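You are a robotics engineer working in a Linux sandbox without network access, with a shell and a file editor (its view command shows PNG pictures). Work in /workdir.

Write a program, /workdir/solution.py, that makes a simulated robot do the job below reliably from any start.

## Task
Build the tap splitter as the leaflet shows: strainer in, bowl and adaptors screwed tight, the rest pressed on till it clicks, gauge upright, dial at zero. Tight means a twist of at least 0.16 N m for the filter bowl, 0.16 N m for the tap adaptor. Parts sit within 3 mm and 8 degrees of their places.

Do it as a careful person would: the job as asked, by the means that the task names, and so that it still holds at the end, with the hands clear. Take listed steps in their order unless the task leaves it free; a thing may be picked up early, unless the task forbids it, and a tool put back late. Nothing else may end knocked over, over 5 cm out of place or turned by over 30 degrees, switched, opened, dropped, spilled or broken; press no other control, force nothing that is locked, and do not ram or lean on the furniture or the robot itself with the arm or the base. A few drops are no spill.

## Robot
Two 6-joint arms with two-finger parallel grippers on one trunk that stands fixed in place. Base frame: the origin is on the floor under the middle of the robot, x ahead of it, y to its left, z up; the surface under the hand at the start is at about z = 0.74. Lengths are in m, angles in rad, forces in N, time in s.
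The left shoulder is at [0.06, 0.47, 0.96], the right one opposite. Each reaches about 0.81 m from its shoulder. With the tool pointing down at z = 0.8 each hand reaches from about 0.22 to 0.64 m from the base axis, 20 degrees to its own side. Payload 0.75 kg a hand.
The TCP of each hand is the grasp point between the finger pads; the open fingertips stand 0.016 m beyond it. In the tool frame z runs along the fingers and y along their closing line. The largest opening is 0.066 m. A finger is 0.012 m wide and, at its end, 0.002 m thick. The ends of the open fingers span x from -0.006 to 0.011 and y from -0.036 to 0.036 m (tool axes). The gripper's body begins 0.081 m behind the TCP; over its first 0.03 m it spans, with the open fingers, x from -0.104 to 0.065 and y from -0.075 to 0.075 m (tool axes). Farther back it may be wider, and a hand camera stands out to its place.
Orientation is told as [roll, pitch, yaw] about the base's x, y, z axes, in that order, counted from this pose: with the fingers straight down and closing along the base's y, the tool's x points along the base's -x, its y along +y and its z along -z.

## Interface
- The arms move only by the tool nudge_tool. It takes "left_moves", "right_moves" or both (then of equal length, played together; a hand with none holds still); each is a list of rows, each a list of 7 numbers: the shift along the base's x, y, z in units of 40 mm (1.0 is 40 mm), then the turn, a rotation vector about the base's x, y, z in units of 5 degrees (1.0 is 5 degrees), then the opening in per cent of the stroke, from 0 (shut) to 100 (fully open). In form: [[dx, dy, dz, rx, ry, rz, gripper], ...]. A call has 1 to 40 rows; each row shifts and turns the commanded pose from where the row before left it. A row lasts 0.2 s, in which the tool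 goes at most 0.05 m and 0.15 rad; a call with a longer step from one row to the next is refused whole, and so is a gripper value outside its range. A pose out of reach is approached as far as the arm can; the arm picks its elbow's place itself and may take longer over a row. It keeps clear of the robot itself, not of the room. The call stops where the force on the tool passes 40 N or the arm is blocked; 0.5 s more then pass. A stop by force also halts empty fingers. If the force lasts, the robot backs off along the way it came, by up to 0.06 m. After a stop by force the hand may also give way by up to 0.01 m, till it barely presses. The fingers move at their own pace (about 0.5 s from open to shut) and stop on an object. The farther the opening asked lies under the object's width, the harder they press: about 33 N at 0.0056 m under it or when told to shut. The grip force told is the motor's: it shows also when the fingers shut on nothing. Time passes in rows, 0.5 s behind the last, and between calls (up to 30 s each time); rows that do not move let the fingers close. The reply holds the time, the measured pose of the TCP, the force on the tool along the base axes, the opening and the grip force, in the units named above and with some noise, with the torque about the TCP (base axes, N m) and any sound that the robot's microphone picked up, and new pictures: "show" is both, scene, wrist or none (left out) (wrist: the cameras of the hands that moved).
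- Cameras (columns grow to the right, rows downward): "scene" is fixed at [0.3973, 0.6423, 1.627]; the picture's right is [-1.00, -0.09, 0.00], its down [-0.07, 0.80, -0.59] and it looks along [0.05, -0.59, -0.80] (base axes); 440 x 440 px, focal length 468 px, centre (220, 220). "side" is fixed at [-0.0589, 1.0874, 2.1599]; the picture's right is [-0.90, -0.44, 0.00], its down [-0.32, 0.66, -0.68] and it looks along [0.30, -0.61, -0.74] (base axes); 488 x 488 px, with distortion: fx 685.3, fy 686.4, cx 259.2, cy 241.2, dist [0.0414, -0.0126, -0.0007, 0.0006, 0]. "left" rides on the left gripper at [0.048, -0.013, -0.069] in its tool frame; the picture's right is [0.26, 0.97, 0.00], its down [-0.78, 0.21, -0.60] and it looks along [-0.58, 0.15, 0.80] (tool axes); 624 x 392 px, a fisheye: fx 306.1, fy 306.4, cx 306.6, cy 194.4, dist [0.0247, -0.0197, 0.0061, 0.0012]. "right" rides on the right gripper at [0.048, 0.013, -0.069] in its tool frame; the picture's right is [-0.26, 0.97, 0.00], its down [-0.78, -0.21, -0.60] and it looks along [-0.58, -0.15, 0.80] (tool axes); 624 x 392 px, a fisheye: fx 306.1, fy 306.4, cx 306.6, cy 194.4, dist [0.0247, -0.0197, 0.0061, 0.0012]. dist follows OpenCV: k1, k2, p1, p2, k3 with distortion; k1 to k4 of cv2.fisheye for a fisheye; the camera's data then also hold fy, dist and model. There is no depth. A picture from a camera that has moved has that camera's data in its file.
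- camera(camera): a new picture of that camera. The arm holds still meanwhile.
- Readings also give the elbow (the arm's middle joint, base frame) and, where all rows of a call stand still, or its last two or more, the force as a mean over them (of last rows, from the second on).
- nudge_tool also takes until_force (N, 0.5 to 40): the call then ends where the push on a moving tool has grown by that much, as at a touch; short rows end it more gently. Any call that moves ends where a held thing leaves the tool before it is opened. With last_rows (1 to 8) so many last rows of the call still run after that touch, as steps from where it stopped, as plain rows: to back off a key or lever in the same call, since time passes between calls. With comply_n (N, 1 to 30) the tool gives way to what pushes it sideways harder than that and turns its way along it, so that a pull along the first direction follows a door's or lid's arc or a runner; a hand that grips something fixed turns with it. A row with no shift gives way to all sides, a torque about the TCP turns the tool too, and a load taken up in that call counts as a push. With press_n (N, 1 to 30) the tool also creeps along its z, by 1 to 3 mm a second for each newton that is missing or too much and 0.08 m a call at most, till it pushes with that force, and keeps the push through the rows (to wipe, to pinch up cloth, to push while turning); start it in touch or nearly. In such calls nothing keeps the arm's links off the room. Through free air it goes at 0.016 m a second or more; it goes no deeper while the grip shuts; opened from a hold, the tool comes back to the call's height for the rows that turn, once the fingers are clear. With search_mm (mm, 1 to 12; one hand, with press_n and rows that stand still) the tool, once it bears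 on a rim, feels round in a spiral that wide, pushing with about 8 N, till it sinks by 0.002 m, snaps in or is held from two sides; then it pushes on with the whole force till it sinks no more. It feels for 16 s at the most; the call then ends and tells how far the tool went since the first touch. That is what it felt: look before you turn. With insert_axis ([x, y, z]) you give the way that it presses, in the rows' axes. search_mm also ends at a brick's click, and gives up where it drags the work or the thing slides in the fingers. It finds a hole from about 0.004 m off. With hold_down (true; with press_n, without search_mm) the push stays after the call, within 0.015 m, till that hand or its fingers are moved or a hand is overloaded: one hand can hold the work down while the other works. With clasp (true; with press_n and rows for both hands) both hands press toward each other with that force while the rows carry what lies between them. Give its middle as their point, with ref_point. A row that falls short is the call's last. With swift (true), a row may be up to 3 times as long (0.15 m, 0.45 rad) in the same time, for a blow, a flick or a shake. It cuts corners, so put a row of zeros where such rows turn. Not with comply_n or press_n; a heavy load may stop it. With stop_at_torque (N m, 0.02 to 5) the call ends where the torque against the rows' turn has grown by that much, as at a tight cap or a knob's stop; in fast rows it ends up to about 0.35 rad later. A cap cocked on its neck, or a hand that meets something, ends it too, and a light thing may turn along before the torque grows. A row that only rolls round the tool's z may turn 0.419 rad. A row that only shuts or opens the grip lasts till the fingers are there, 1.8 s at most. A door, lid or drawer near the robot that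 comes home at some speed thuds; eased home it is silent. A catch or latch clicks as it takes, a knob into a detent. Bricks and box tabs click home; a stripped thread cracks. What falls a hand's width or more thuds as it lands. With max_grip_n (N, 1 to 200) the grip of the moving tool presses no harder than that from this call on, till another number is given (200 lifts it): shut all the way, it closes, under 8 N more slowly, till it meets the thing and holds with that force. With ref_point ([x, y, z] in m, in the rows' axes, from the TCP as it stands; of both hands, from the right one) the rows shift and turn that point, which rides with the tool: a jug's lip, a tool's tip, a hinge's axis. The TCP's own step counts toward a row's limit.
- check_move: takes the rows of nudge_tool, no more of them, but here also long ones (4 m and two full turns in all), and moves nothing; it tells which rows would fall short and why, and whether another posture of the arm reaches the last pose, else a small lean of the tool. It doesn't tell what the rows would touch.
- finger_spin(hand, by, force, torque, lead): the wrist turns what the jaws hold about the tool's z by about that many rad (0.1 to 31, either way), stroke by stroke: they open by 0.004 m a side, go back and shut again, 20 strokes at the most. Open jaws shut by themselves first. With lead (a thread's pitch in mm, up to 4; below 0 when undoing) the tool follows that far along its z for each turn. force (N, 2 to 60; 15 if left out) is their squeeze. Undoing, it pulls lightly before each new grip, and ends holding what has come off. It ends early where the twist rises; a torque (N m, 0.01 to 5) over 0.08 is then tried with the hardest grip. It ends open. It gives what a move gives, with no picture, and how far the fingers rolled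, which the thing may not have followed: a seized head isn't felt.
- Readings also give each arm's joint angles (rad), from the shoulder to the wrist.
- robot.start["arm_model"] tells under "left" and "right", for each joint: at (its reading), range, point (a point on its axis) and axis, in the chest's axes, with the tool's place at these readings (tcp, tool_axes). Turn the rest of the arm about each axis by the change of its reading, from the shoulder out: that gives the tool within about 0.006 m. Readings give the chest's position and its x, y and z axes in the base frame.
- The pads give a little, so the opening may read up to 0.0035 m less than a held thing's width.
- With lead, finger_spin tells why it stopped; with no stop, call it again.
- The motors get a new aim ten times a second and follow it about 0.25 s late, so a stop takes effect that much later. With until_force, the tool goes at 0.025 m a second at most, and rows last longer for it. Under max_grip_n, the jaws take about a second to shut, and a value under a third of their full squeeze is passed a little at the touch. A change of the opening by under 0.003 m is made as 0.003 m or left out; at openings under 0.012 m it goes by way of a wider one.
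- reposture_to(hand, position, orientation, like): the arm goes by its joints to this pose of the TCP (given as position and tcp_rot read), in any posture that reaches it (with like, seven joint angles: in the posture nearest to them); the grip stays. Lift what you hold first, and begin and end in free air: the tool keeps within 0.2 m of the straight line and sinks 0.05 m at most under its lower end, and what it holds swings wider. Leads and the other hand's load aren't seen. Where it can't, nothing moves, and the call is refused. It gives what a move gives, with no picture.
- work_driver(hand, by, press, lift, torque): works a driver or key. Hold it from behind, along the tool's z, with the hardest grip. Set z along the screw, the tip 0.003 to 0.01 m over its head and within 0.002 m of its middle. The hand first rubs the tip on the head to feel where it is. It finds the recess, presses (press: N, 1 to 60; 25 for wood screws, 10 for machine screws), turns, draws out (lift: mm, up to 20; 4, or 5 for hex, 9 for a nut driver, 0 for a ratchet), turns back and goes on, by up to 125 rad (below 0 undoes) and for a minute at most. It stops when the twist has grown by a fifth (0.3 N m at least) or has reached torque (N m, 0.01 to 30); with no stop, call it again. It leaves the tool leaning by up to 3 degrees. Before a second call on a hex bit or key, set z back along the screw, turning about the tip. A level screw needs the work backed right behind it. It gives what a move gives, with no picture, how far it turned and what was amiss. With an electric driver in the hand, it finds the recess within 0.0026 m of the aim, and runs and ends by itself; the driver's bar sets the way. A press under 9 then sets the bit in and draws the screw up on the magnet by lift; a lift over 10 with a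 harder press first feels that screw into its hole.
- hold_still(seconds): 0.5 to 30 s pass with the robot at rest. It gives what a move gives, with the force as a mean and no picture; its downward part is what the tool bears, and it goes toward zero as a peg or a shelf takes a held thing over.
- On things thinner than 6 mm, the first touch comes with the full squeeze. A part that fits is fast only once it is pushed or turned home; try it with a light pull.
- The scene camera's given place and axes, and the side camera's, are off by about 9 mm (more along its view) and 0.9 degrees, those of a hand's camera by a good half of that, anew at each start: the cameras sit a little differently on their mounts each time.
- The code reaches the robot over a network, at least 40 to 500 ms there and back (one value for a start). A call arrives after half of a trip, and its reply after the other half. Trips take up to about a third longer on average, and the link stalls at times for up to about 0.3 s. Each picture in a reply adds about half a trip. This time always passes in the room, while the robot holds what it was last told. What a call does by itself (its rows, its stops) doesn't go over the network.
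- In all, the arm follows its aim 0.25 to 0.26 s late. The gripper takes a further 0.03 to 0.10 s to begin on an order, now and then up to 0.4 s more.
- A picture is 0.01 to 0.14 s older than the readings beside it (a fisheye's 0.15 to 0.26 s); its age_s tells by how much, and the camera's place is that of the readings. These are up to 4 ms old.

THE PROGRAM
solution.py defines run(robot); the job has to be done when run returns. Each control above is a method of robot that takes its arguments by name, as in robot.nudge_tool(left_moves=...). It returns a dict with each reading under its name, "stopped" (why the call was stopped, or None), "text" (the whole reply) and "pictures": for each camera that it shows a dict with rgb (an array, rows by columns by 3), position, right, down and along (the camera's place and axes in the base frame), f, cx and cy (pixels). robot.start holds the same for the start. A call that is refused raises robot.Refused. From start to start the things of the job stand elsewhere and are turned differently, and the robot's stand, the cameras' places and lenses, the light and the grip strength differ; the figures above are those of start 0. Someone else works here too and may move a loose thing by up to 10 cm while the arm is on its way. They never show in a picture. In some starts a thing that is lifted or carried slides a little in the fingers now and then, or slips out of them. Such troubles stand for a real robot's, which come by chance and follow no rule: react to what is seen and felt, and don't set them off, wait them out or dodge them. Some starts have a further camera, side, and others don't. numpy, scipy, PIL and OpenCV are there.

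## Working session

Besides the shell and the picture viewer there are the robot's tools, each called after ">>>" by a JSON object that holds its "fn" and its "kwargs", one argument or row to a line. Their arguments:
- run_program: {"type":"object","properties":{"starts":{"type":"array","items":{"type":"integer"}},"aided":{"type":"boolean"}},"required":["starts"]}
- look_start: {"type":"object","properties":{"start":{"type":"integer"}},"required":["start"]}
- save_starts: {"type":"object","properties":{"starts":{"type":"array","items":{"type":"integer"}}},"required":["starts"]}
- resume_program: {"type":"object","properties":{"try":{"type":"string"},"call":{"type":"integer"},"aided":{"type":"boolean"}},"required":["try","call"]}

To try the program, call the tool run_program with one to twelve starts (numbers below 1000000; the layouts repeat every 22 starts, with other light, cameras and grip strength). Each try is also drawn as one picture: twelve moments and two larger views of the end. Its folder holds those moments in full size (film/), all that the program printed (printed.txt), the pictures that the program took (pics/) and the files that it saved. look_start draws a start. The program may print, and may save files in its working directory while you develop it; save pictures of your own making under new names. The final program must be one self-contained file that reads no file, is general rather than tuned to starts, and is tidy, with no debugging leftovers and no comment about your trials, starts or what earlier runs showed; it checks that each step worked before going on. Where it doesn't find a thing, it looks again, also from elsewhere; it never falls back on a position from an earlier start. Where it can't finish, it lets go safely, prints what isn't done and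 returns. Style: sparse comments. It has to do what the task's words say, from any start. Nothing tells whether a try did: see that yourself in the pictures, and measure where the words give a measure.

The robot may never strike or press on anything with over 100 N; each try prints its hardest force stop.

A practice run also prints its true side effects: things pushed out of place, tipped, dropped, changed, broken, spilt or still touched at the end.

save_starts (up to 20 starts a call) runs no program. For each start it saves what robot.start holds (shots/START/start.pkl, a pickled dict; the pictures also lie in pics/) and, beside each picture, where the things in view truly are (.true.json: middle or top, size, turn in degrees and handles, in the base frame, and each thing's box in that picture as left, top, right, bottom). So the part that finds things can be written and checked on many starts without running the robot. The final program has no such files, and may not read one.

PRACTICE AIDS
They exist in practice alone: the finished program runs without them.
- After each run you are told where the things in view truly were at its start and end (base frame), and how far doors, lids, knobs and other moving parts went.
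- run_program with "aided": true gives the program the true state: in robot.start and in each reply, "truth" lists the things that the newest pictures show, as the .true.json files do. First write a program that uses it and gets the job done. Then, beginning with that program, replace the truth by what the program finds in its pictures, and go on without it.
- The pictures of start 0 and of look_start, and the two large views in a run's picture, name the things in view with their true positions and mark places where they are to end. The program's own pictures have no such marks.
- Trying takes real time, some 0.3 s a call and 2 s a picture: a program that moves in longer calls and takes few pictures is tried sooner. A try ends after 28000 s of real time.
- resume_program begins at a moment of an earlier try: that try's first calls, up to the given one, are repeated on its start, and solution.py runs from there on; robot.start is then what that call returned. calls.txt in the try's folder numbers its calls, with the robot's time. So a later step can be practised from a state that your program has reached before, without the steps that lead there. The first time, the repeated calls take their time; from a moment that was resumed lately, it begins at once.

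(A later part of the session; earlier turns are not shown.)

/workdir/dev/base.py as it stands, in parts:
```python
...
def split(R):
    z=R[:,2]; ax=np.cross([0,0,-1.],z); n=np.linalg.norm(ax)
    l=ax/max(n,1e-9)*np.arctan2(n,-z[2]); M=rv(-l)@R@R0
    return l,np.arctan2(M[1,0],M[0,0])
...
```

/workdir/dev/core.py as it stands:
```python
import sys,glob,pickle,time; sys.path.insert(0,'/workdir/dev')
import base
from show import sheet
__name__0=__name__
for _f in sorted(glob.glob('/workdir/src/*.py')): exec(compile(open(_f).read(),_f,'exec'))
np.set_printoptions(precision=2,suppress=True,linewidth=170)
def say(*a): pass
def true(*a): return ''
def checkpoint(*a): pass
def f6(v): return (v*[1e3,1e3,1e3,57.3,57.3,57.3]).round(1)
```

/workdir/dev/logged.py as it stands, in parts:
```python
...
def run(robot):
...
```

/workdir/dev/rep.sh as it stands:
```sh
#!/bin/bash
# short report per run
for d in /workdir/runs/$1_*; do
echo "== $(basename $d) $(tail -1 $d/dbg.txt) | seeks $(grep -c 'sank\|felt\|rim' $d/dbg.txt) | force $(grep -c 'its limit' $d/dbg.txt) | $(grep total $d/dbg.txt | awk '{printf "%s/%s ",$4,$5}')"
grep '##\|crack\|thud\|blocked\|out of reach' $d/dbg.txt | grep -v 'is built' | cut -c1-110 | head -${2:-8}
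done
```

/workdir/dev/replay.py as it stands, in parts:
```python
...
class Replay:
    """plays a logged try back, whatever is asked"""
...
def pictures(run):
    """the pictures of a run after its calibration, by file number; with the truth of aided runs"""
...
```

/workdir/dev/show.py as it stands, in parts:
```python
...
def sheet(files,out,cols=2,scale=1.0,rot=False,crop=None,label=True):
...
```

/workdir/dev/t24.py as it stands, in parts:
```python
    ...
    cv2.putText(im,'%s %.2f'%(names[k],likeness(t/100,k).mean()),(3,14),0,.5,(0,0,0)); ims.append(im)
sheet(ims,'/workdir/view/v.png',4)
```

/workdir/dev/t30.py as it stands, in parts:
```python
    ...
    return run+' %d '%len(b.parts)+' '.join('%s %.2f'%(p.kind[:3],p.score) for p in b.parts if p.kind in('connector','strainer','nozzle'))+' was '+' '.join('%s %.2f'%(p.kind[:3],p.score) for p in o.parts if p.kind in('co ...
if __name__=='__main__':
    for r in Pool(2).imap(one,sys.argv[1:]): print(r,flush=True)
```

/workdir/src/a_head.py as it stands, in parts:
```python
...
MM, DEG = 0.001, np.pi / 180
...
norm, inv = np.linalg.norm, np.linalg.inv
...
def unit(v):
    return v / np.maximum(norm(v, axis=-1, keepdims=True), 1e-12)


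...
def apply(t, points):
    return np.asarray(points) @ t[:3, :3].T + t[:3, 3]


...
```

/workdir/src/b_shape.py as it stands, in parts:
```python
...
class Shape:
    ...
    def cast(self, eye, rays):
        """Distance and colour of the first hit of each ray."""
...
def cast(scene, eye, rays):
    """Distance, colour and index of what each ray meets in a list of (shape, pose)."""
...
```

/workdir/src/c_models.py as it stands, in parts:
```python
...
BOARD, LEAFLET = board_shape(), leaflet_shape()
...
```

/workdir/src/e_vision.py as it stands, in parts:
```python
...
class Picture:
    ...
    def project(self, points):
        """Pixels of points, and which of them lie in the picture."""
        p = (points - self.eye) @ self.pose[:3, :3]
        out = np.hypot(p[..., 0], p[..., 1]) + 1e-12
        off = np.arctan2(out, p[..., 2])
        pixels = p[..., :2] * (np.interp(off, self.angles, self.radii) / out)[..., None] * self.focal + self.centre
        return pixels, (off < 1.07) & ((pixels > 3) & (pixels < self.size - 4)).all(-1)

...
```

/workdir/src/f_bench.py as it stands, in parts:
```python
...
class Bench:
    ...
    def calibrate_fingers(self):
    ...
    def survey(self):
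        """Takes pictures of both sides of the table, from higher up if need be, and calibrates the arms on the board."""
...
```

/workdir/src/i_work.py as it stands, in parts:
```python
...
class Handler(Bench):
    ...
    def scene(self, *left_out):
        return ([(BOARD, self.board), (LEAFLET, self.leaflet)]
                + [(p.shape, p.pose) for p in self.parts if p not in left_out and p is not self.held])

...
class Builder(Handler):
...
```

>>> {"fn": "run_program", "kwargs": {
  "starts": [37,38,39,40,42,43,24,33,35,26,22,27],
  "aided": true
}}

```text
start 37: the program ran to its end; ended at 1686 s after 671 calls; force stops 1, the hardest at 40 N; side effects: none; picture: runs/036_start37/film.png
truly, at the start (base frame, m): mesh strainer middle [0.505, 0.235, 0.765], turned -168.0 degrees; filter bowl middle [0.386, 0.179, 0.762], turned 44.0 degrees; tap adaptor middle [0.407, -0.267, 0.754], turned -97.0 degrees; tap adaptor middle [0.452, -0.364, 0.754], turned 95.0 degrees; tap adaptor middle [0.587, -0.463, 0.754], turned -42.0 degrees; valve handle middle [0.416, 0.311, 0.75], turned -84.0 degrees; valve handle middle [0.657, 0.373, 0.75], turned 154.0 degrees; valve handle middle [0.734, 0.421, 0.75], turned 140.0 degrees; timer dial middle [0.591, 0.198, 0.749], turned 14.0 degrees; pressure gauge middle [0.504, 0.327, 0.755], turned 102.0 degrees; hose connector middle [0.546, -0.289, 0.754], turned 75.0 degrees; sprinkler head middle [0.616, -0.181, 0.764], turned 90.0 degrees; spray nozzle middle [0.679, -0.423, 0.754], turned 136.0 degrees
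truly, at the end (base frame, m): mesh strainer middle [0.555, 0.118, 0.815], turned 160.0 degrees; filter bowl middle [0.555, 0.118, 0.82], turned -179.0 degrees; tap adaptor middle [0.45, -0.11, 0.81], turned 35.0 degrees; tap adaptor middle [0.45, -0.04, 0.81], turned -88.0 degrees; tap adaptor middle [0.45, -0.18, 0.81], turned -96.0 degrees; valve handle middle [0.505, -0.04, 0.799], turned 90.0 degrees; valve handle middle [0.505, -0.11, 0.799], turned 90.0 degrees; valve handle middle [0.505, -0.18, 0.799], turned 90.0 degrees; timer dial middle [0.55, 0.038, 0.804], turned -90.0 degrees; pressure gauge middle [0.559, -0.145, 0.811], turned -90.0 degrees; hose connector middle [0.449, -0.04, 0.844], turned -171.0 degrees; sprinkler head middle [0.45, -0.11, 0.833], turned -166.0 degrees; spray nozzle middle [0.449, -0.18, 0.846], turned -30.0 degrees; spare tape roll middle [0.515, 0.795, 0.764], turned -90.0 degrees
The tap splitter is built.

start 38: the program ran to its end; ended at 2093 s after 749 calls; force stops 0; side effects: none; picture: runs/036_start38/film.png
truly, at the start (base frame, m): mesh strainer middle [0.343, 0.178, 0.765], turned 153.0 degrees; filter bowl middle [0.496, 0.301, 0.762], turned 119.0 degrees; tap adaptor middle [0.526, -0.346, 0.754], turned -8.0 degrees; tap adaptor middle [0.49, -0.416, 0.754], turned 85.0 degrees; tap adaptor middle [0.278, -0.45, 0.754], turned 179.0 degrees; valve handle middle [0.659, 0.384, 0.75], turned 136.0 degrees; valve handle middle [0.488, 0.376, 0.75], turned 139.0 degrees; valve handle middle [0.59, 0.111, 0.75], turned -170.0 degrees; timer dial middle [0.614, 0.23, 0.749], turned -108.0 degrees; pressure gauge middle [0.503, 0.082, 0.755], turned 3.0 degrees; hose connector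 middle [0.705, -0.535, 0.754], turned -129.0 degrees; sprinkler head middle [0.404, -0.345, 0.764], turned -28.0 degrees; spray nozzle middle [0.597, -0.384, 0.754], turned 27.0 degrees
truly, at the end (base frame, m): mesh strainer middle [0.555, 0.018, 0.815], turned 77.0 degrees; filter bowl middle [0.555, 0.018, 0.82], turned -178.0 degrees; tap adaptor middle [0.45, -0.28, 0.81], turned 38.0 degrees; tap adaptor middle [0.45, -0.21, 0.81], turned -75.0 degrees; tap adaptor middle [0.45, -0.14, 0.81], turned 90.0 degrees; valve handle middle [0.505, -0.21, 0.799], turned 90.0 degrees; valve handle middle [0.505, -0.14, 0.799], turned -90.0 degrees; valve handle middle [0.505, -0.28, 0.799], turned 90.0 degrees; timer dial middle [0.55, -0.062, 0.804], turned -90.0 degrees; pressure gauge middle [0.559, -0.245, 0.811], turned -90.0 degrees; hose connector middle [0.45, -0.141, 0.845], turned 30.0 degrees; sprinkler head middle [0.45, -0.21, 0.833], turned -164.0 degrees; spray nozzle middle [0.449, -0.281, 0.846], turned -171.0 degrees; spare tape roll middle [0.515, 0.695, 0.764], turned -90.0 degrees
The tap splitter is built.

start 39: the program ran to its end; ended at 1683 s after 677 calls; force stops 0; side effects: none; picture: runs/036_start39/film.png
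truly, at the start (base frame, m): mesh strainer middle [0.449, 0.137, 0.765], turned 94.0 degrees; filter bowl middle [0.41, 0.214, 0.762], turned 7.0 degrees; tap adaptor middle [0.377, -0.407, 0.754], turned -162.0 degrees; tap adaptor middle [0.559, -0.419, 0.754], turned -39.0 degrees; tap adaptor middle [0.488, -0.5, 0.754], turned 80.0 degrees; valve handle middle [0.577, 0.26, 0.75], turned -139.0 degrees; valve handle middle [0.352, 0.277, 0.75], turned -99.0 degrees; valve handle middle [0.344, 0.041, 0.75], turned -16.0 degrees; timer dial middle [0.591, 0.113, 0.749], turned 93.0 degrees; pressure gauge middle [0.497, 0.298, 0.755], turned -79.0 degrees; hose connector middle [0.619, -0.466, 0.754], turned -90.0 degrees; sprinkler head middle [0.706, -0.498, 0.764], turned 74.0 degrees; spray nozzle middle [0.316, -0.454, 0.754], turned 106.0 degrees
truly, at the end (base frame, m): mesh strainer middle [0.555, 0.018, 0.815], turned 141.0 degrees; filter bowl middle [0.555, 0.018, 0.82], turned -178.0 degrees; tap adaptor middle [0.45, -0.21, 0.81], turned -118.0 degrees; tap adaptor middle [0.45, -0.28, 0.81], turned 46.0 degrees; tap adaptor middle [0.45, -0.14, 0.81], turned -74.0 degrees; valve handle middle [0.505, -0.28, 0.799], turned 90.0 degrees; valve handle middle [0.505, -0.21, 0.799], turned -90.0 degrees; valve handle middle [0.505, -0.14, 0.799], turned 90.0 degrees; timer dial middle [0.55, -0.062, 0.804], turned -90.0 degrees; pressure gauge middle [0.559, -0.245, 0.811], turned -90.0 degrees; hose connector middle [0.449, -0.14, 0.845], turned 180.0 degrees; sprinkler head middle [0.45, -0.21, 0.833], turned 164.0 degrees; spray nozzle middle [0.449, -0.28, 0.846], turned 143.0 degrees; spare tape roll middle [0.515, 0.695, 0.764], turned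 -90.0 degrees
The tap splitter is built.

start 40: the program ran to its end; ended at 1822 s after 757 calls; force stops 0; side effects: none; picture: runs/036_start40/film.png
truly, at the start (base frame, m): mesh strainer middle [0.464, 0.263, 0.765], turned -169.0 degrees; filter bowl middle [0.375, 0.331, 0.762], turned -20.0 degrees; tap adaptor middle [0.31, -0.201, 0.754], turned -52.0 degrees; tap adaptor middle [0.401, -0.236, 0.754], turned -71.0 degrees; tap adaptor middle [0.644, -0.438, 0.754], turned 35.0 degrees; valve handle middle [0.598, 0.248, 0.75], turned 61.0 degrees; valve handle middle [0.665, 0.26, 0.75], turned 158.0 degrees; valve handle middle [0.635, 0.144, 0.75], turned -31.0 degrees; timer dial middle [0.532, 0.216, 0.749], turned -117.0 degrees; pressure gauge middle [0.577, 0.373, 0.755], turned -22.0 degrees; hose connector middle [0.513, -0.295, 0.754], turned 98.0 degrees; sprinkler head middle [0.727, -0.435, 0.764], turned 135.0 degrees; spray nozzle middle [0.35, -0.375, 0.754], turned -167.0 degrees
truly, at the end (base frame, m): mesh strainer middle [0.555, 0.118, 0.815], turned 85.0 degrees; filter bowl middle [0.555, 0.118, 0.82], turned -44.0 degrees; tap adaptor middle [0.45, -0.04, 0.81], turned 90.0 degrees; tap adaptor middle [0.45, -0.18, 0.81], turned 1.0 degrees; tap adaptor middle [0.45, -0.11, 0.81], turned 179.0 degrees; valve handle middle [0.505, -0.11, 0.799], turned -90.0 degrees; valve handle middle [0.505, -0.18, 0.799], turned -90.0 degrees; valve handle middle [0.505, -0.04, 0.799], turned -90.0 degrees; timer dial middle [0.55, 0.038, 0.804], turned -90.0 degrees; pressure gauge middle [0.559, -0.145, 0.811], turned -90.0 degrees; hose connector middle [0.449, -0.04, 0.845], turned -20.0 degrees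; sprinkler head middle [0.45, -0.11, 0.833], turned -135.0 degrees; spray nozzle middle [0.449, -0.18, 0.845], turned 78.0 degrees; spare tape roll middle [0.515, 0.795, 0.764], turned -90.0 degrees
The tap splitter is built.

start 42: the program ran to its end; ended at 1964 s after 812 calls; force stops 2, the hardest at 40 N; side effects: none; picture: runs/036_start42/film.png
truly, at the start (base frame, m): mesh strainer middle [0.407, 0.15, 0.765], turned 66.0 degrees; filter bowl middle [0.388, 0.368, 0.762], turned 165.0 degrees; tap adaptor middle [0.323, -0.209, 0.754], turned 71.0 degrees; tap adaptor middle [0.39, -0.214, 0.754], turned 57.0 degrees; tap adaptor middle [0.509, -0.491, 0.754], turned -60.0 degrees; valve handle middle [0.534, 0.557, 0.75], turned 74.0 degrees; valve handle middle [0.688, 0.527, 0.75], turned 87.0 degrees; valve handle middle [0.466, 0.38, 0.75], turned 114.0 degrees; timer dial middle [0.536, 0.289, 0.749], turned -104.0 degrees; pressure gauge middle [0.617, 0.324, 0.755], turned -102.0 degrees; hose connector middle [0.58, -0.231, 0.754], turned 174.0 degrees; sprinkler head middle [0.517, -0.302, 0.764], turned 95.0 degrees; spray nozzle middle [0.663, -0.429, 0.753], turned -4.0 degrees
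truly, at the end (base frame, m): mesh strainer middle [0.555, 0.168, 0.815], turned 65.0 degrees; filter bowl middle [0.555, 0.168, 0.82], turned -76.0 degrees; tap adaptor middle [0.45, -0.06, 0.81], turned -101.0 degrees; tap adaptor middle [0.45, -0.13, 0.81], turned -80.0 degrees; tap adaptor middle [0.45, 0.01, 0.81], turned -120.0 degrees; valve handle middle [0.505, -0.06, 0.799], turned -90.0 degrees; valve handle middle [0.505, -0.13, 0.799], turned -91.0 degrees; valve handle middle [0.505, 0.01, 0.799], turned -90.0 degrees; timer dial middle [0.55, 0.088, 0.804], turned -90.0 degrees; pressure gauge middle [0.559, -0.095, 0.811], turned -90.0 degrees; hose connector middle [0.449, 0.01, 0.844], turned -91.0 degrees; sprinkler head middle [0.45, -0.06, 0.833], turned 94.0 degrees; spray nozzle middle [0.449, -0.13, 0.846], turned 132.0 degrees
Trouble: the gauge slid in the fingers
The tap splitter is built.

start 43: the program ran to its end; ended at 1704 s after 651 calls; force stops 0; side effects: none; picture: runs/036_start43/film.png
truly, at the start (base frame, m): mesh strainer middle [0.358, 0.238, 0.765], turned 96.0 degrees; filter bowl middle [0.347, 0.348, 0.762], turned 174.0 degrees; tap adaptor middle [0.422, -0.228, 0.754], turned -61.0 degrees; tap adaptor middle [0.596, -0.41, 0.754], turned 150.0 degrees; tap adaptor middle [0.467, -0.4, 0.754], turned 27.0 degrees; valve handle middle [0.648, 0.374, 0.75], turned -177.0 degrees; valve handle middle [0.717, 0.355, 0.75], turned 56.0 degrees; valve handle middle [0.556, 0.391, 0.75], turned 179.0 degrees; timer dial middle [0.528, 0.241, 0.749], turned -128.0 degrees; pressure gauge middle [0.486, 0.473, 0.755], turned -21.0 degrees; hose connector middle [0.344, -0.481, 0.754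], turned 83.0 degrees; sprinkler head middle [0.759, -0.353, 0.764], turned -78.0 degrees; spray nozzle middle [0.598, -0.293, 0.754], turned -152.0 degrees; leaflet middle [0.762, 0.004, 0.873], turned -104.0 degrees
truly, at the end (base frame, m): mesh strainer middle [0.555, 0.168, 0.815], turned -175.0 degrees; filter bowl middle [0.555, 0.168, 0.82], turned -44.0 degrees; tap adaptor middle [0.45, -0.06, 0.81], turned 10.0 degrees; tap adaptor middle [0.45, 0.01, 0.81], turned -49.0 degrees; tap adaptor middle [0.45, -0.13, 0.81], turned 103.0 degrees; valve handle middle [0.505, -0.06, 0.799], turned 90.0 degrees; valve handle middle [0.505, -0.13, 0.799], turned 90.0 degrees; valve handle middle [0.505, 0.01, 0.799], turned -90.0 degrees; timer dial middle [0.55, 0.088, 0.804], turned -90.0 degrees; pressure gauge middle [0.559, -0.095, 0.811], turned -90.0 degrees; hose connector middle [0.449, 0.01, 0.845], turned -104.0 degrees; sprinkler head middle [0.45, -0.06, 0.833], turned -64.0 degrees; spray nozzle middle [0.45, -0.131, 0.845], turned 178.0 degrees
The tap splitter is built.

start 24: the program ran to its end; ended at 1745 s after 736 calls; force stops 0; side effects: none; picture: runs/036_start24/film.png
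truly, at the start (base frame, m): mesh strainer middle [0.433, 0.454, 0.765], turned 138.0 degrees; filter bowl middle [0.538, 0.445, 0.762], turned 71.0 degrees; tap adaptor middle [0.416, -0.194, 0.754], turned -12.0 degrees; tap adaptor middle [0.666, -0.268, 0.754], turned -3.0 degrees; tap adaptor middle [0.675, -0.361, 0.754], turned -167.0 degrees; valve handle middle [0.784, 0.484, 0.75], turned -23.0 degrees; valve handle middle [0.656, 0.26, 0.75], turned 110.0 degrees; valve handle middle [0.624, 0.024, 0.75], turned 75.0 degrees; timer dial middle [0.511, 0.363, 0.749], turned 143.0 degrees; pressure gauge middle [0.633, 0.401, 0.755], turned 158.0 degrees; hose connector middle [0.515, -0.155, 0.754], turned -124.0 degrees; sprinkler head middle [0.542, -0.234, 0.764], turned -101.0 degrees; spray nozzle middle [0.404, -0.376, 0.753], turned -116.0 degrees
truly, at the end (base frame, m): mesh strainer middle [0.555, 0.219, 0.815], turned -14.0 degrees; filter bowl middle [0.555, 0.218, 0.82], turned -35.0 degrees; tap adaptor middle [0.45, -0.01, 0.81], turned 87.0 degrees; tap adaptor middle [0.45, -0.08, 0.81], turned 59.0 degrees; tap adaptor middle [0.45, 0.06, 0.81], turned -14.0 degrees; valve handle middle [0.505, -0.01, 0.799], turned -90.0 degrees; valve handle middle [0.505, -0.08, 0.799], turned 90.0 degrees; valve handle middle [0.505, 0.06, 0.799], turned 90.0 degrees; timer dial middle [0.55, 0.138, 0.804], turned -90.0 degrees; pressure gauge middle [0.559, -0.045, 0.811], turned -90.0 degrees; hose connector middle [0.45, 0.06, 0.844], turned -147.0 degrees; sprinkler head middle [0.45, -0.01, 0.833], turned -85.0 degrees; spray nozzle middle [0.449, -0.08, 0.845], turned 102.0 degrees
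The tap splitter is built.

start 33: the program ran to its end; ended at 1649 s after 696 calls; force stops 3, the hardest at 48 N; side effects: none; picture: runs/036_start33/film.png
truly, at the start (base frame, m): mesh strainer middle [0.574, 0.266, 0.765], turned -30.0 degrees; filter bowl middle [0.534, 0.394, 0.762], turned -164.0 degrees; tap adaptor middle [0.341, -0.195, 0.754], turned 125.0 degrees; tap adaptor middle [0.416, -0.402, 0.754], turned 171.0 degrees; tap adaptor middle [0.51, -0.435, 0.754], turned 96.0 degrees; valve handle middle [0.647, 0.127, 0.75], turned -70.0 degrees; valve handle middle [0.648, 0.301, 0.75], turned -123.0 degrees; valve handle middle [0.613, -0.115, 0.75], turned -99.0 degrees; timer dial middle [0.544, 0.166, 0.749], turned -80.0 degrees; pressure gauge middle [0.449, 0.152, 0.755], turned -35.0 degrees; hose connector middle [0.62, -0.253, 0.754], turned -110.0 degrees; sprinkler head middle [0.58, -0.466, 0.764], turned 78.0 degrees; spray nozzle middle [0.775, -0.412, 0.753], turned 7.0 degrees
truly, at the end (base frame, m): mesh strainer middle [0.555, 0.068, 0.815], turned -30.0 degrees; filter bowl middle [0.555, 0.068, 0.82], turned -180.0 degrees; tap adaptor middle [0.45, -0.09, 0.81], turned 64.0 degrees; tap adaptor middle [0.45, -0.23, 0.81], turned 104.0 degrees; tap adaptor middle [0.45, -0.16, 0.81], turned 70.0 degrees; valve handle middle [0.505, -0.23, 0.799], turned 90.0 degrees; valve handle middle [0.505, -0.16, 0.799], turned 90.0 degrees; valve handle middle [0.505, -0.09, 0.799], turned 90.0 degrees; timer dial middle [0.55, -0.012, 0.804], turned -91.0 degrees; pressure gauge middle [0.559, -0.195, 0.811], turned -90.0 degrees; hose connector middle [0.45, -0.091, 0.844], turned -149.0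 degrees; sprinkler head middle [0.45, -0.16, 0.833], turned 109.0 degrees; spray nozzle middle [0.45, -0.23, 0.845], turned 68.0 degrees
The tap splitter is built.

start 35: the program ran to its end; ended at 1537 s after 669 calls; force stops 0; side effects: none; picture: runs/036_start35/film.png
truly, at the start (base frame, m): mesh strainer middle [0.329, 0.107, 0.765], turned 165.0 degrees; filter bowl middle [0.411, 0.237, 0.762], turned 128.0 degrees; tap adaptor middle [0.529, -0.399, 0.754], turned 152.0 degrees; tap adaptor middle [0.498, -0.504, 0.754], turned -9.0 degrees; tap adaptor middle [0.477, -0.376, 0.754], turned 4.0 degrees; valve handle middle [0.661, 0.355, 0.75], turned -137.0 degrees; valve handle middle [0.622, -0.07, 0.75], turned -65.0 degrees; valve handle middle [0.65, 0.27, 0.75], turned -164.0 degrees; timer dial middle [0.484, 0.138, 0.749], turned -81.0 degrees; pressure gauge middle [0.556, 0.32, 0.755], turned 51.0 degrees; hose connector middle [0.333, -0.321, 0.754], turned 96.0 degrees; sprinkler head middle [0.318, -0.216, 0.764], turned 173.0 degrees; spray nozzle middle [0.544, -0.585, 0.753], turned -2.0 degrees
truly, at the end (base frame, m): mesh strainer middle [0.555, 0.017, 0.815], turned 103.0 degrees; filter bowl middle [0.555, 0.018, 0.82], turned 166.0 degrees; tap adaptor middle [0.45, -0.21, 0.81], turned 72.0 degrees; tap adaptor middle [0.45, -0.14, 0.81], turned 137.0 degrees; tap adaptor middle [0.45, -0.28, 0.81], turned -98.0 degrees; valve handle middle [0.505, -0.21, 0.799], turned -90.0 degrees; valve handle middle [0.505, -0.14, 0.799], turned -90.0 degrees; valve handle middle [0.505, -0.28, 0.799], turned -90.0 degrees; timer dial middle [0.55, -0.062, 0.804], turned -90.0 degrees; pressure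 gauge middle [0.559, -0.245, 0.811], turned -90.0 degrees; hose connector middle [0.45, -0.141, 0.844], turned 14.0 degrees; sprinkler head middle [0.45, -0.21, 0.833], turned 83.0 degrees; spray nozzle middle [0.45, -0.28, 0.845], turned -18.0 degrees; spare tape roll middle [0.515, 0.695, 0.764], turned -90.0 degrees
The tap splitter is built.

start 26: the program ran to its end; ended at 1863 s after 758 calls; force stops 1, the hardest at 40 N; side effects: none; picture: runs/036_start26/film.png
truly, at the start (base frame, m): mesh strainer middle [0.386, 0.291, 0.765], turned -43.0 degrees; filter bowl middle [0.459, 0.33, 0.762], turned 79.0 degrees; tap adaptor middle [0.395, -0.203, 0.754], turned 119.0 degrees; tap adaptor middle [0.546, -0.244, 0.76], turned -64.0 degrees; tap adaptor middle [0.418, -0.305, 0.754], turned -86.0 degrees; valve handle middle [0.633, 0.605, 0.75], turned -118.0 degrees; valve handle middle [0.615, 0.221, 0.75], turned -81.0 degrees; valve handle middle [0.425, 0.534, 0.75], turned 82.0 degrees; timer dial middle [0.572, 0.355, 0.749], turned 74.0 degrees; pressure gauge middle [0.549, 0.506, 0.755], turned -131.0 degrees; hose connector middle [0.788, -0.368, 0.754], turned 17.0 degrees; sprinkler head middle [0.659, -0.272, 0.764], turned 4.0 degrees; spray nozzle middle [0.554, -0.318, 0.754], turned 155.0 degrees
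truly, at the end (base frame, m): mesh strainer middle [0.555, 0.218, 0.815], turned 162.0 degrees; filter bowl middle [0.555, 0.218, 0.82], turned 90.0 degrees; tap adaptor middle [0.45, -0.08, 0.81], turned -171.0 degrees; tap adaptor middle [0.45, 0.06, 0.81], turned -48.0 degrees; tap adaptor middle [0.45, -0.01, 0.81], turned -34.0 degrees; valve handle middle [0.505, -0.08, 0.799], turned 90.0 degrees; valve handle middle [0.505, -0.01, 0.799], turned -90.0 degrees; valve handle middle [0.505, 0.06, 0.799], turned -90.0 degrees; timer dial middle [0.55, 0.138, 0.804], turned -90.0 degrees; pressure gauge middle [0.559, -0.045, 0.811], turned -90.0 degrees; hose connector middle [0.45, 0.061, 0.844], turned -145.0 degrees; sprinkler head middle [0.45, -0.01, 0.833], turned 34.0 degrees; spray nozzle middle [0.449, -0.08, 0.845], turned 90.0 degrees
The tap splitter is built.

start 22: the program ran to its end; ended at 1625 s after 681 calls; force stops 0; side effects: none; picture: runs/036_start22/film.png
truly, at the start (base frame, m): mesh strainer middle [0.278, 0.171, 0.765], turned -138.0 degrees; filter bowl middle [0.509, 0.266, 0.762], turned 129.0 degrees; tap adaptor middle [0.399, -0.141, 0.754], turned 8.0 degrees; tap adaptor middle [0.619, -0.218, 0.754], turned -152.0 degrees; tap adaptor middle [0.412, -0.458, 0.754], turned -61.0 degrees; valve handle middle [0.65, 0.376, 0.75], turned -132.0 degrees; valve handle middle [0.407, 0.236, 0.75], turned -118.0 degrees; valve handle middle [0.468, 0.337, 0.75], turned -176.0 degrees; timer dial middle [0.586, 0.262, 0.749], turned -3.0 degrees; pressure gauge middle [0.583, 0.342, 0.755], turned -9.0 degrees; hose connector middle [0.544, -0.465, 0.754], turned 16.0 degrees; sprinkler head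 middle [0.6, -0.343, 0.764], turned -8.0 degrees; spray nozzle middle [0.388, -0.311, 0.754], turned 97.0 degrees
truly, at the end (base frame, m): mesh strainer middle [0.555, 0.168, 0.815], turned 56.0 degrees; filter bowl middle [0.555, 0.168, 0.82], turned -174.0 degrees; tap adaptor middle [0.45, -0.13, 0.81], turned 163.0 degrees; tap adaptor middle [0.45, -0.06, 0.81], turned -75.0 degrees; tap adaptor middle [0.45, 0.01, 0.81], turned -119.0 degrees; valve handle middle [0.505, -0.13, 0.799], turned 89.0 degrees; valve handle middle [0.505, -0.06, 0.799], turned -90.0 degrees; valve handle middle [0.505, 0.01, 0.799], turned -90.0 degrees; timer dial middle [0.55, 0.088, 0.804], turned -90.0 degrees; pressure gauge middle [0.559, -0.095, 0.811], turned -90.0 degrees; hose connector middle [0.449, 0.011, 0.845], turned -78.0 degrees; sprinkler head middle [0.45, -0.06, 0.833], turned 22.0 degrees; spray nozzle middle [0.45, -0.13, 0.845], turned 166.0 degrees
The tap splitter is built.

start 27: the program ran to its end; ended at 1684 s after 677 calls; force stops 1, the hardest at 40 N; side effects: none; picture: runs/036_start27/film.png
truly, at the start (base frame, m): mesh strainer middle [0.537, 0.208, 0.765], turned -50.0 degrees; filter bowl middle [0.521, 0.347, 0.762], turned -68.0 degrees; tap adaptor middle [0.481, -0.274, 0.754], turned 171.0 degrees; tap adaptor middle [0.563, -0.358, 0.754], turned 14.0 degrees; tap adaptor middle [0.323, -0.357, 0.754], turned 35.0 degrees; valve handle middle [0.739, 0.332, 0.75], turned 85.0 degrees; valve handle middle [0.329, 0.254, 0.75], turned 101.0 degrees; valve handle middle [0.394, 0.14, 0.75], turned -149.0 degrees; timer dial middle [0.596, 0.235, 0.749], turned 24.0 degrees; pressure gauge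 middle [0.519, 0.433, 0.755], turned 30.0 degrees; hose connector middle [0.493, -0.385, 0.754], turned 67.0 degrees; sprinkler head middle [0.652, -0.379, 0.764], turned 98.0 degrees; spray nozzle middle [0.374, -0.26, 0.754], turned -128.0 degrees; leaflet middle [0.742, -0.092, 0.873], turned -103.0 degrees
truly, at the end (base frame, m): mesh strainer middle [0.555, 0.117, 0.816], turned -38.0 degrees; filter bowl middle [0.555, 0.118, 0.82], turned -1.0 degrees; tap adaptor middle [0.45, -0.11, 0.81], turned 97.0 degrees; tap adaptor middle [0.45, -0.18, 0.81], turned 11.0 degrees; tap adaptor middle [0.45, -0.04, 0.81], turned 118.0 degrees; valve handle middle [0.505, -0.18, 0.799], turned 90.0 degrees; valve handle middle [0.505, -0.04, 0.799], turned 90.0 degrees; valve handle middle [0.505, -0.11, 0.799], turned 90.0 degrees; timer dial middle [0.55, 0.038, 0.804], turned -90.0 degrees; pressure gauge middle [0.559, -0.145, 0.811], turned -90.0 degrees; hose connector middle [0.45, -0.04, 0.844], turned -43.0 degrees; sprinkler head middle [0.45, -0.11, 0.833], turned 144.0 degrees; spray nozzle middle [0.449, -0.18, 0.846], turned 75.0 degrees; spare tape roll middle [0.515, 0.795, 0.764], turned -90.0 degrees
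The tap splitter is built.
```

View /workdir/runs/036_start42/film.png

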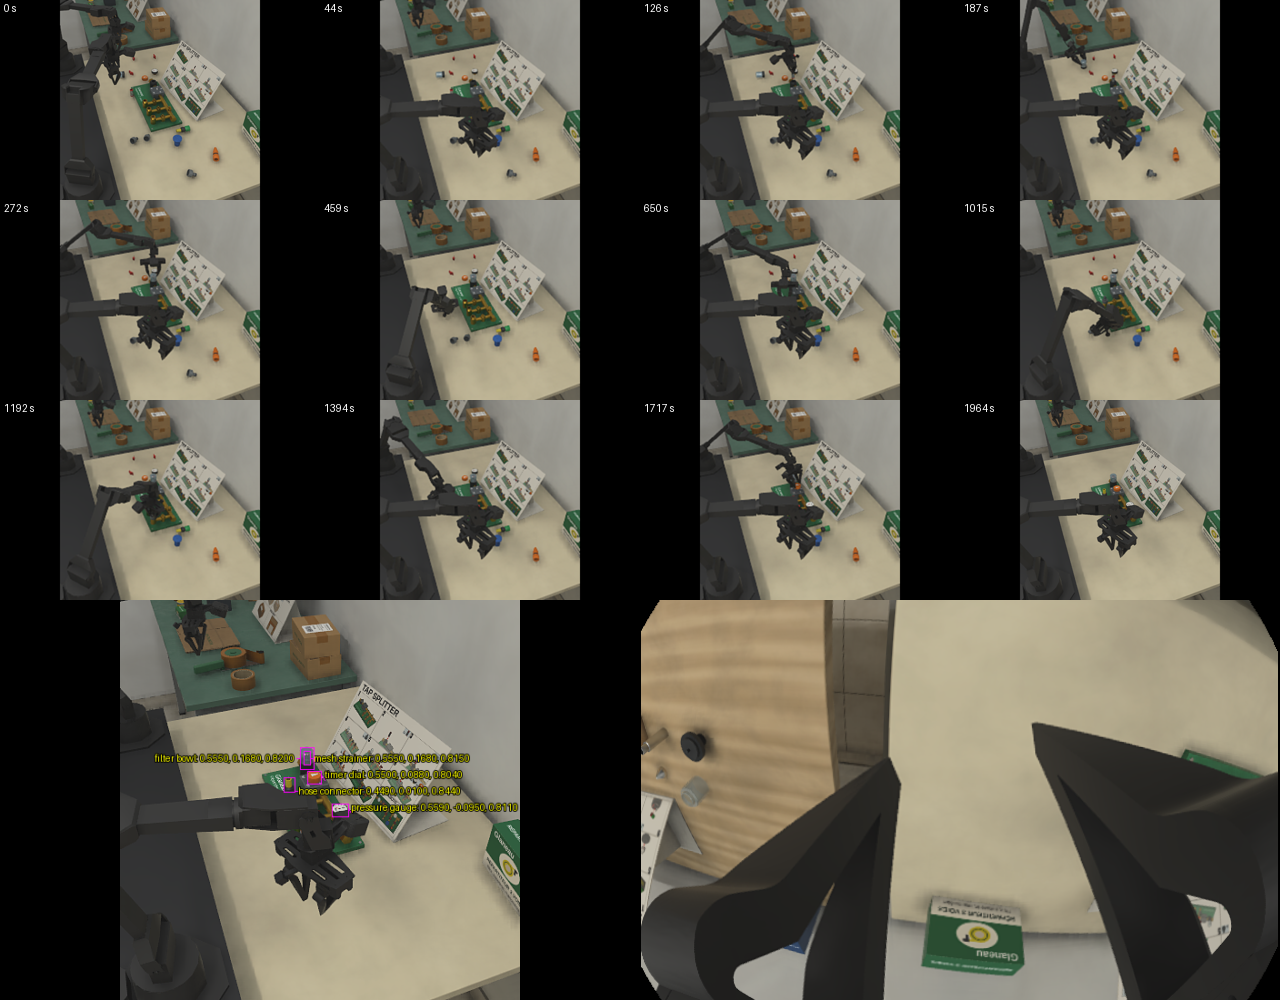

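```bash
cd /workdir; dev/rep.sh 036 4 | cut -c1-130; export OMP_NUM_THREADS=1; cat > dev/t31.py <<'E'
from replay import *
from multiprocessing import Pool
def one(run):
    b,ps=pictures(run)
    R=Replay(run); b2=Builder(R); b2.calibrate_fingers(); ps=list(ps.values())+b2.survey()
    u,v=np.meshgrid(np.linspace(65,205,280),np.linspace(85,5,160))
    pts=apply(b.leaflet,np.stack([u,v*0.485,v*0.875],-1)*MM); best=(0,None)
    for p in ps:
        px,seen=p.project(pts[::8,::8])
        if seen.mean()<0.9: continue
        rays=unit(pts[::8,::8].reshape(-1,3)-p.eye)
        vis=(cast([(p.fingers,p.tool)]+[s for s in b.scene() if s[0] is not LEAFLET],p.eye,rays)[0]>norm(pts[::8,::8].reshape(-1,3)-p.eye,axis=1)).mean()
        area=cv2.contourArea(px[[0,0,-1,-1],[0,-1,-1,0]].astype(np.float32))*vis**6
        if area>best[0]: best=(area,p)
    p=best[1]
    if p is None: return np.zeros((160,280,3),np.uint8)
    im=(np.clip(cv2.remap(p.rgb,p.project(pts)[0].astype(np.float32),None,cv2.INTER_CUBIC)*200,0,255)[...,::-1]).astype(np.uint8).copy()
    cv2.putText(im,run.split('start')[1],(3,14),0,0.5,(0,0,255),1); return im
if __name__=='__main__':
    runs=[d.split('/')[-1] for d in sorted(glob.glob('/workdir/runs/03[56]_*'))]
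    sheet(Pool(2).map(one,runs),'/workdir/view/v.png',4)
E
cd dev; time python3 t31.py
```

```text
== 036_start22 681 1625 cpu 140 | seeks 1 | force 0 | 1080/1 1110/1 1088/1 1102/1 
== 036_start24 736 1744 cpu 151 | seeks 1 | force 0 | 1087/1 1102/1 1095/1 1095/1 
== 036_start26 758 1863 cpu 124 | seeks 0 | force 1 | 1088/1 1080/1 1110/1 1095/1 
== 036_start27 677 1684 cpu 144 | seeks 0 | force 1 | 1095/1 1095/1 1095/1 1087/1 
== 036_start33 696 1649 cpu 147 | seeks 3 | force 3 | 1073/1 1088/1 1087/1 1102/1 
== 036_start35 669 1538 cpu 134 | seeks 1 | force 0 | 1073/1 1102/1 1102/1 1080/1 
== 036_start37 671 1686 cpu 167 | seeks 2 | force 1 | 1080/1 1095/1 1095/1 1095/1 
== 036_start38 749 2093 cpu 197 | seeks 2 | force 0 | 1088/1 1087/1 1095/1 1125/1 
== 036_start39 677 1683 cpu 120 | seeks 2 | force 0 | 1095/1 1088/1 1088/1 1087/1 
== 036_start40 757 1822 cpu 210 | seeks 2 | force 0 | 1080/1 1087/1 1088/1 1087/1 
== 036_start42 812 1964 cpu 175 | seeks 2 | force 2 | 1080/1 1148/1 1087/1 1087/1 
545 1488 ## Trouble: the gauge slid in the fingers
== 036_start43 651 1704 cpu 114 | seeks 2 | force 0 | 1087/1 1080/1 1087/1 1087/1 
89 219     ! None left hand out of reach approached as far as the arm can: row 5 (row 5: the arm is stretched;
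real	1m56.332s
user	3m30.695s
sys	0m3.494s
```

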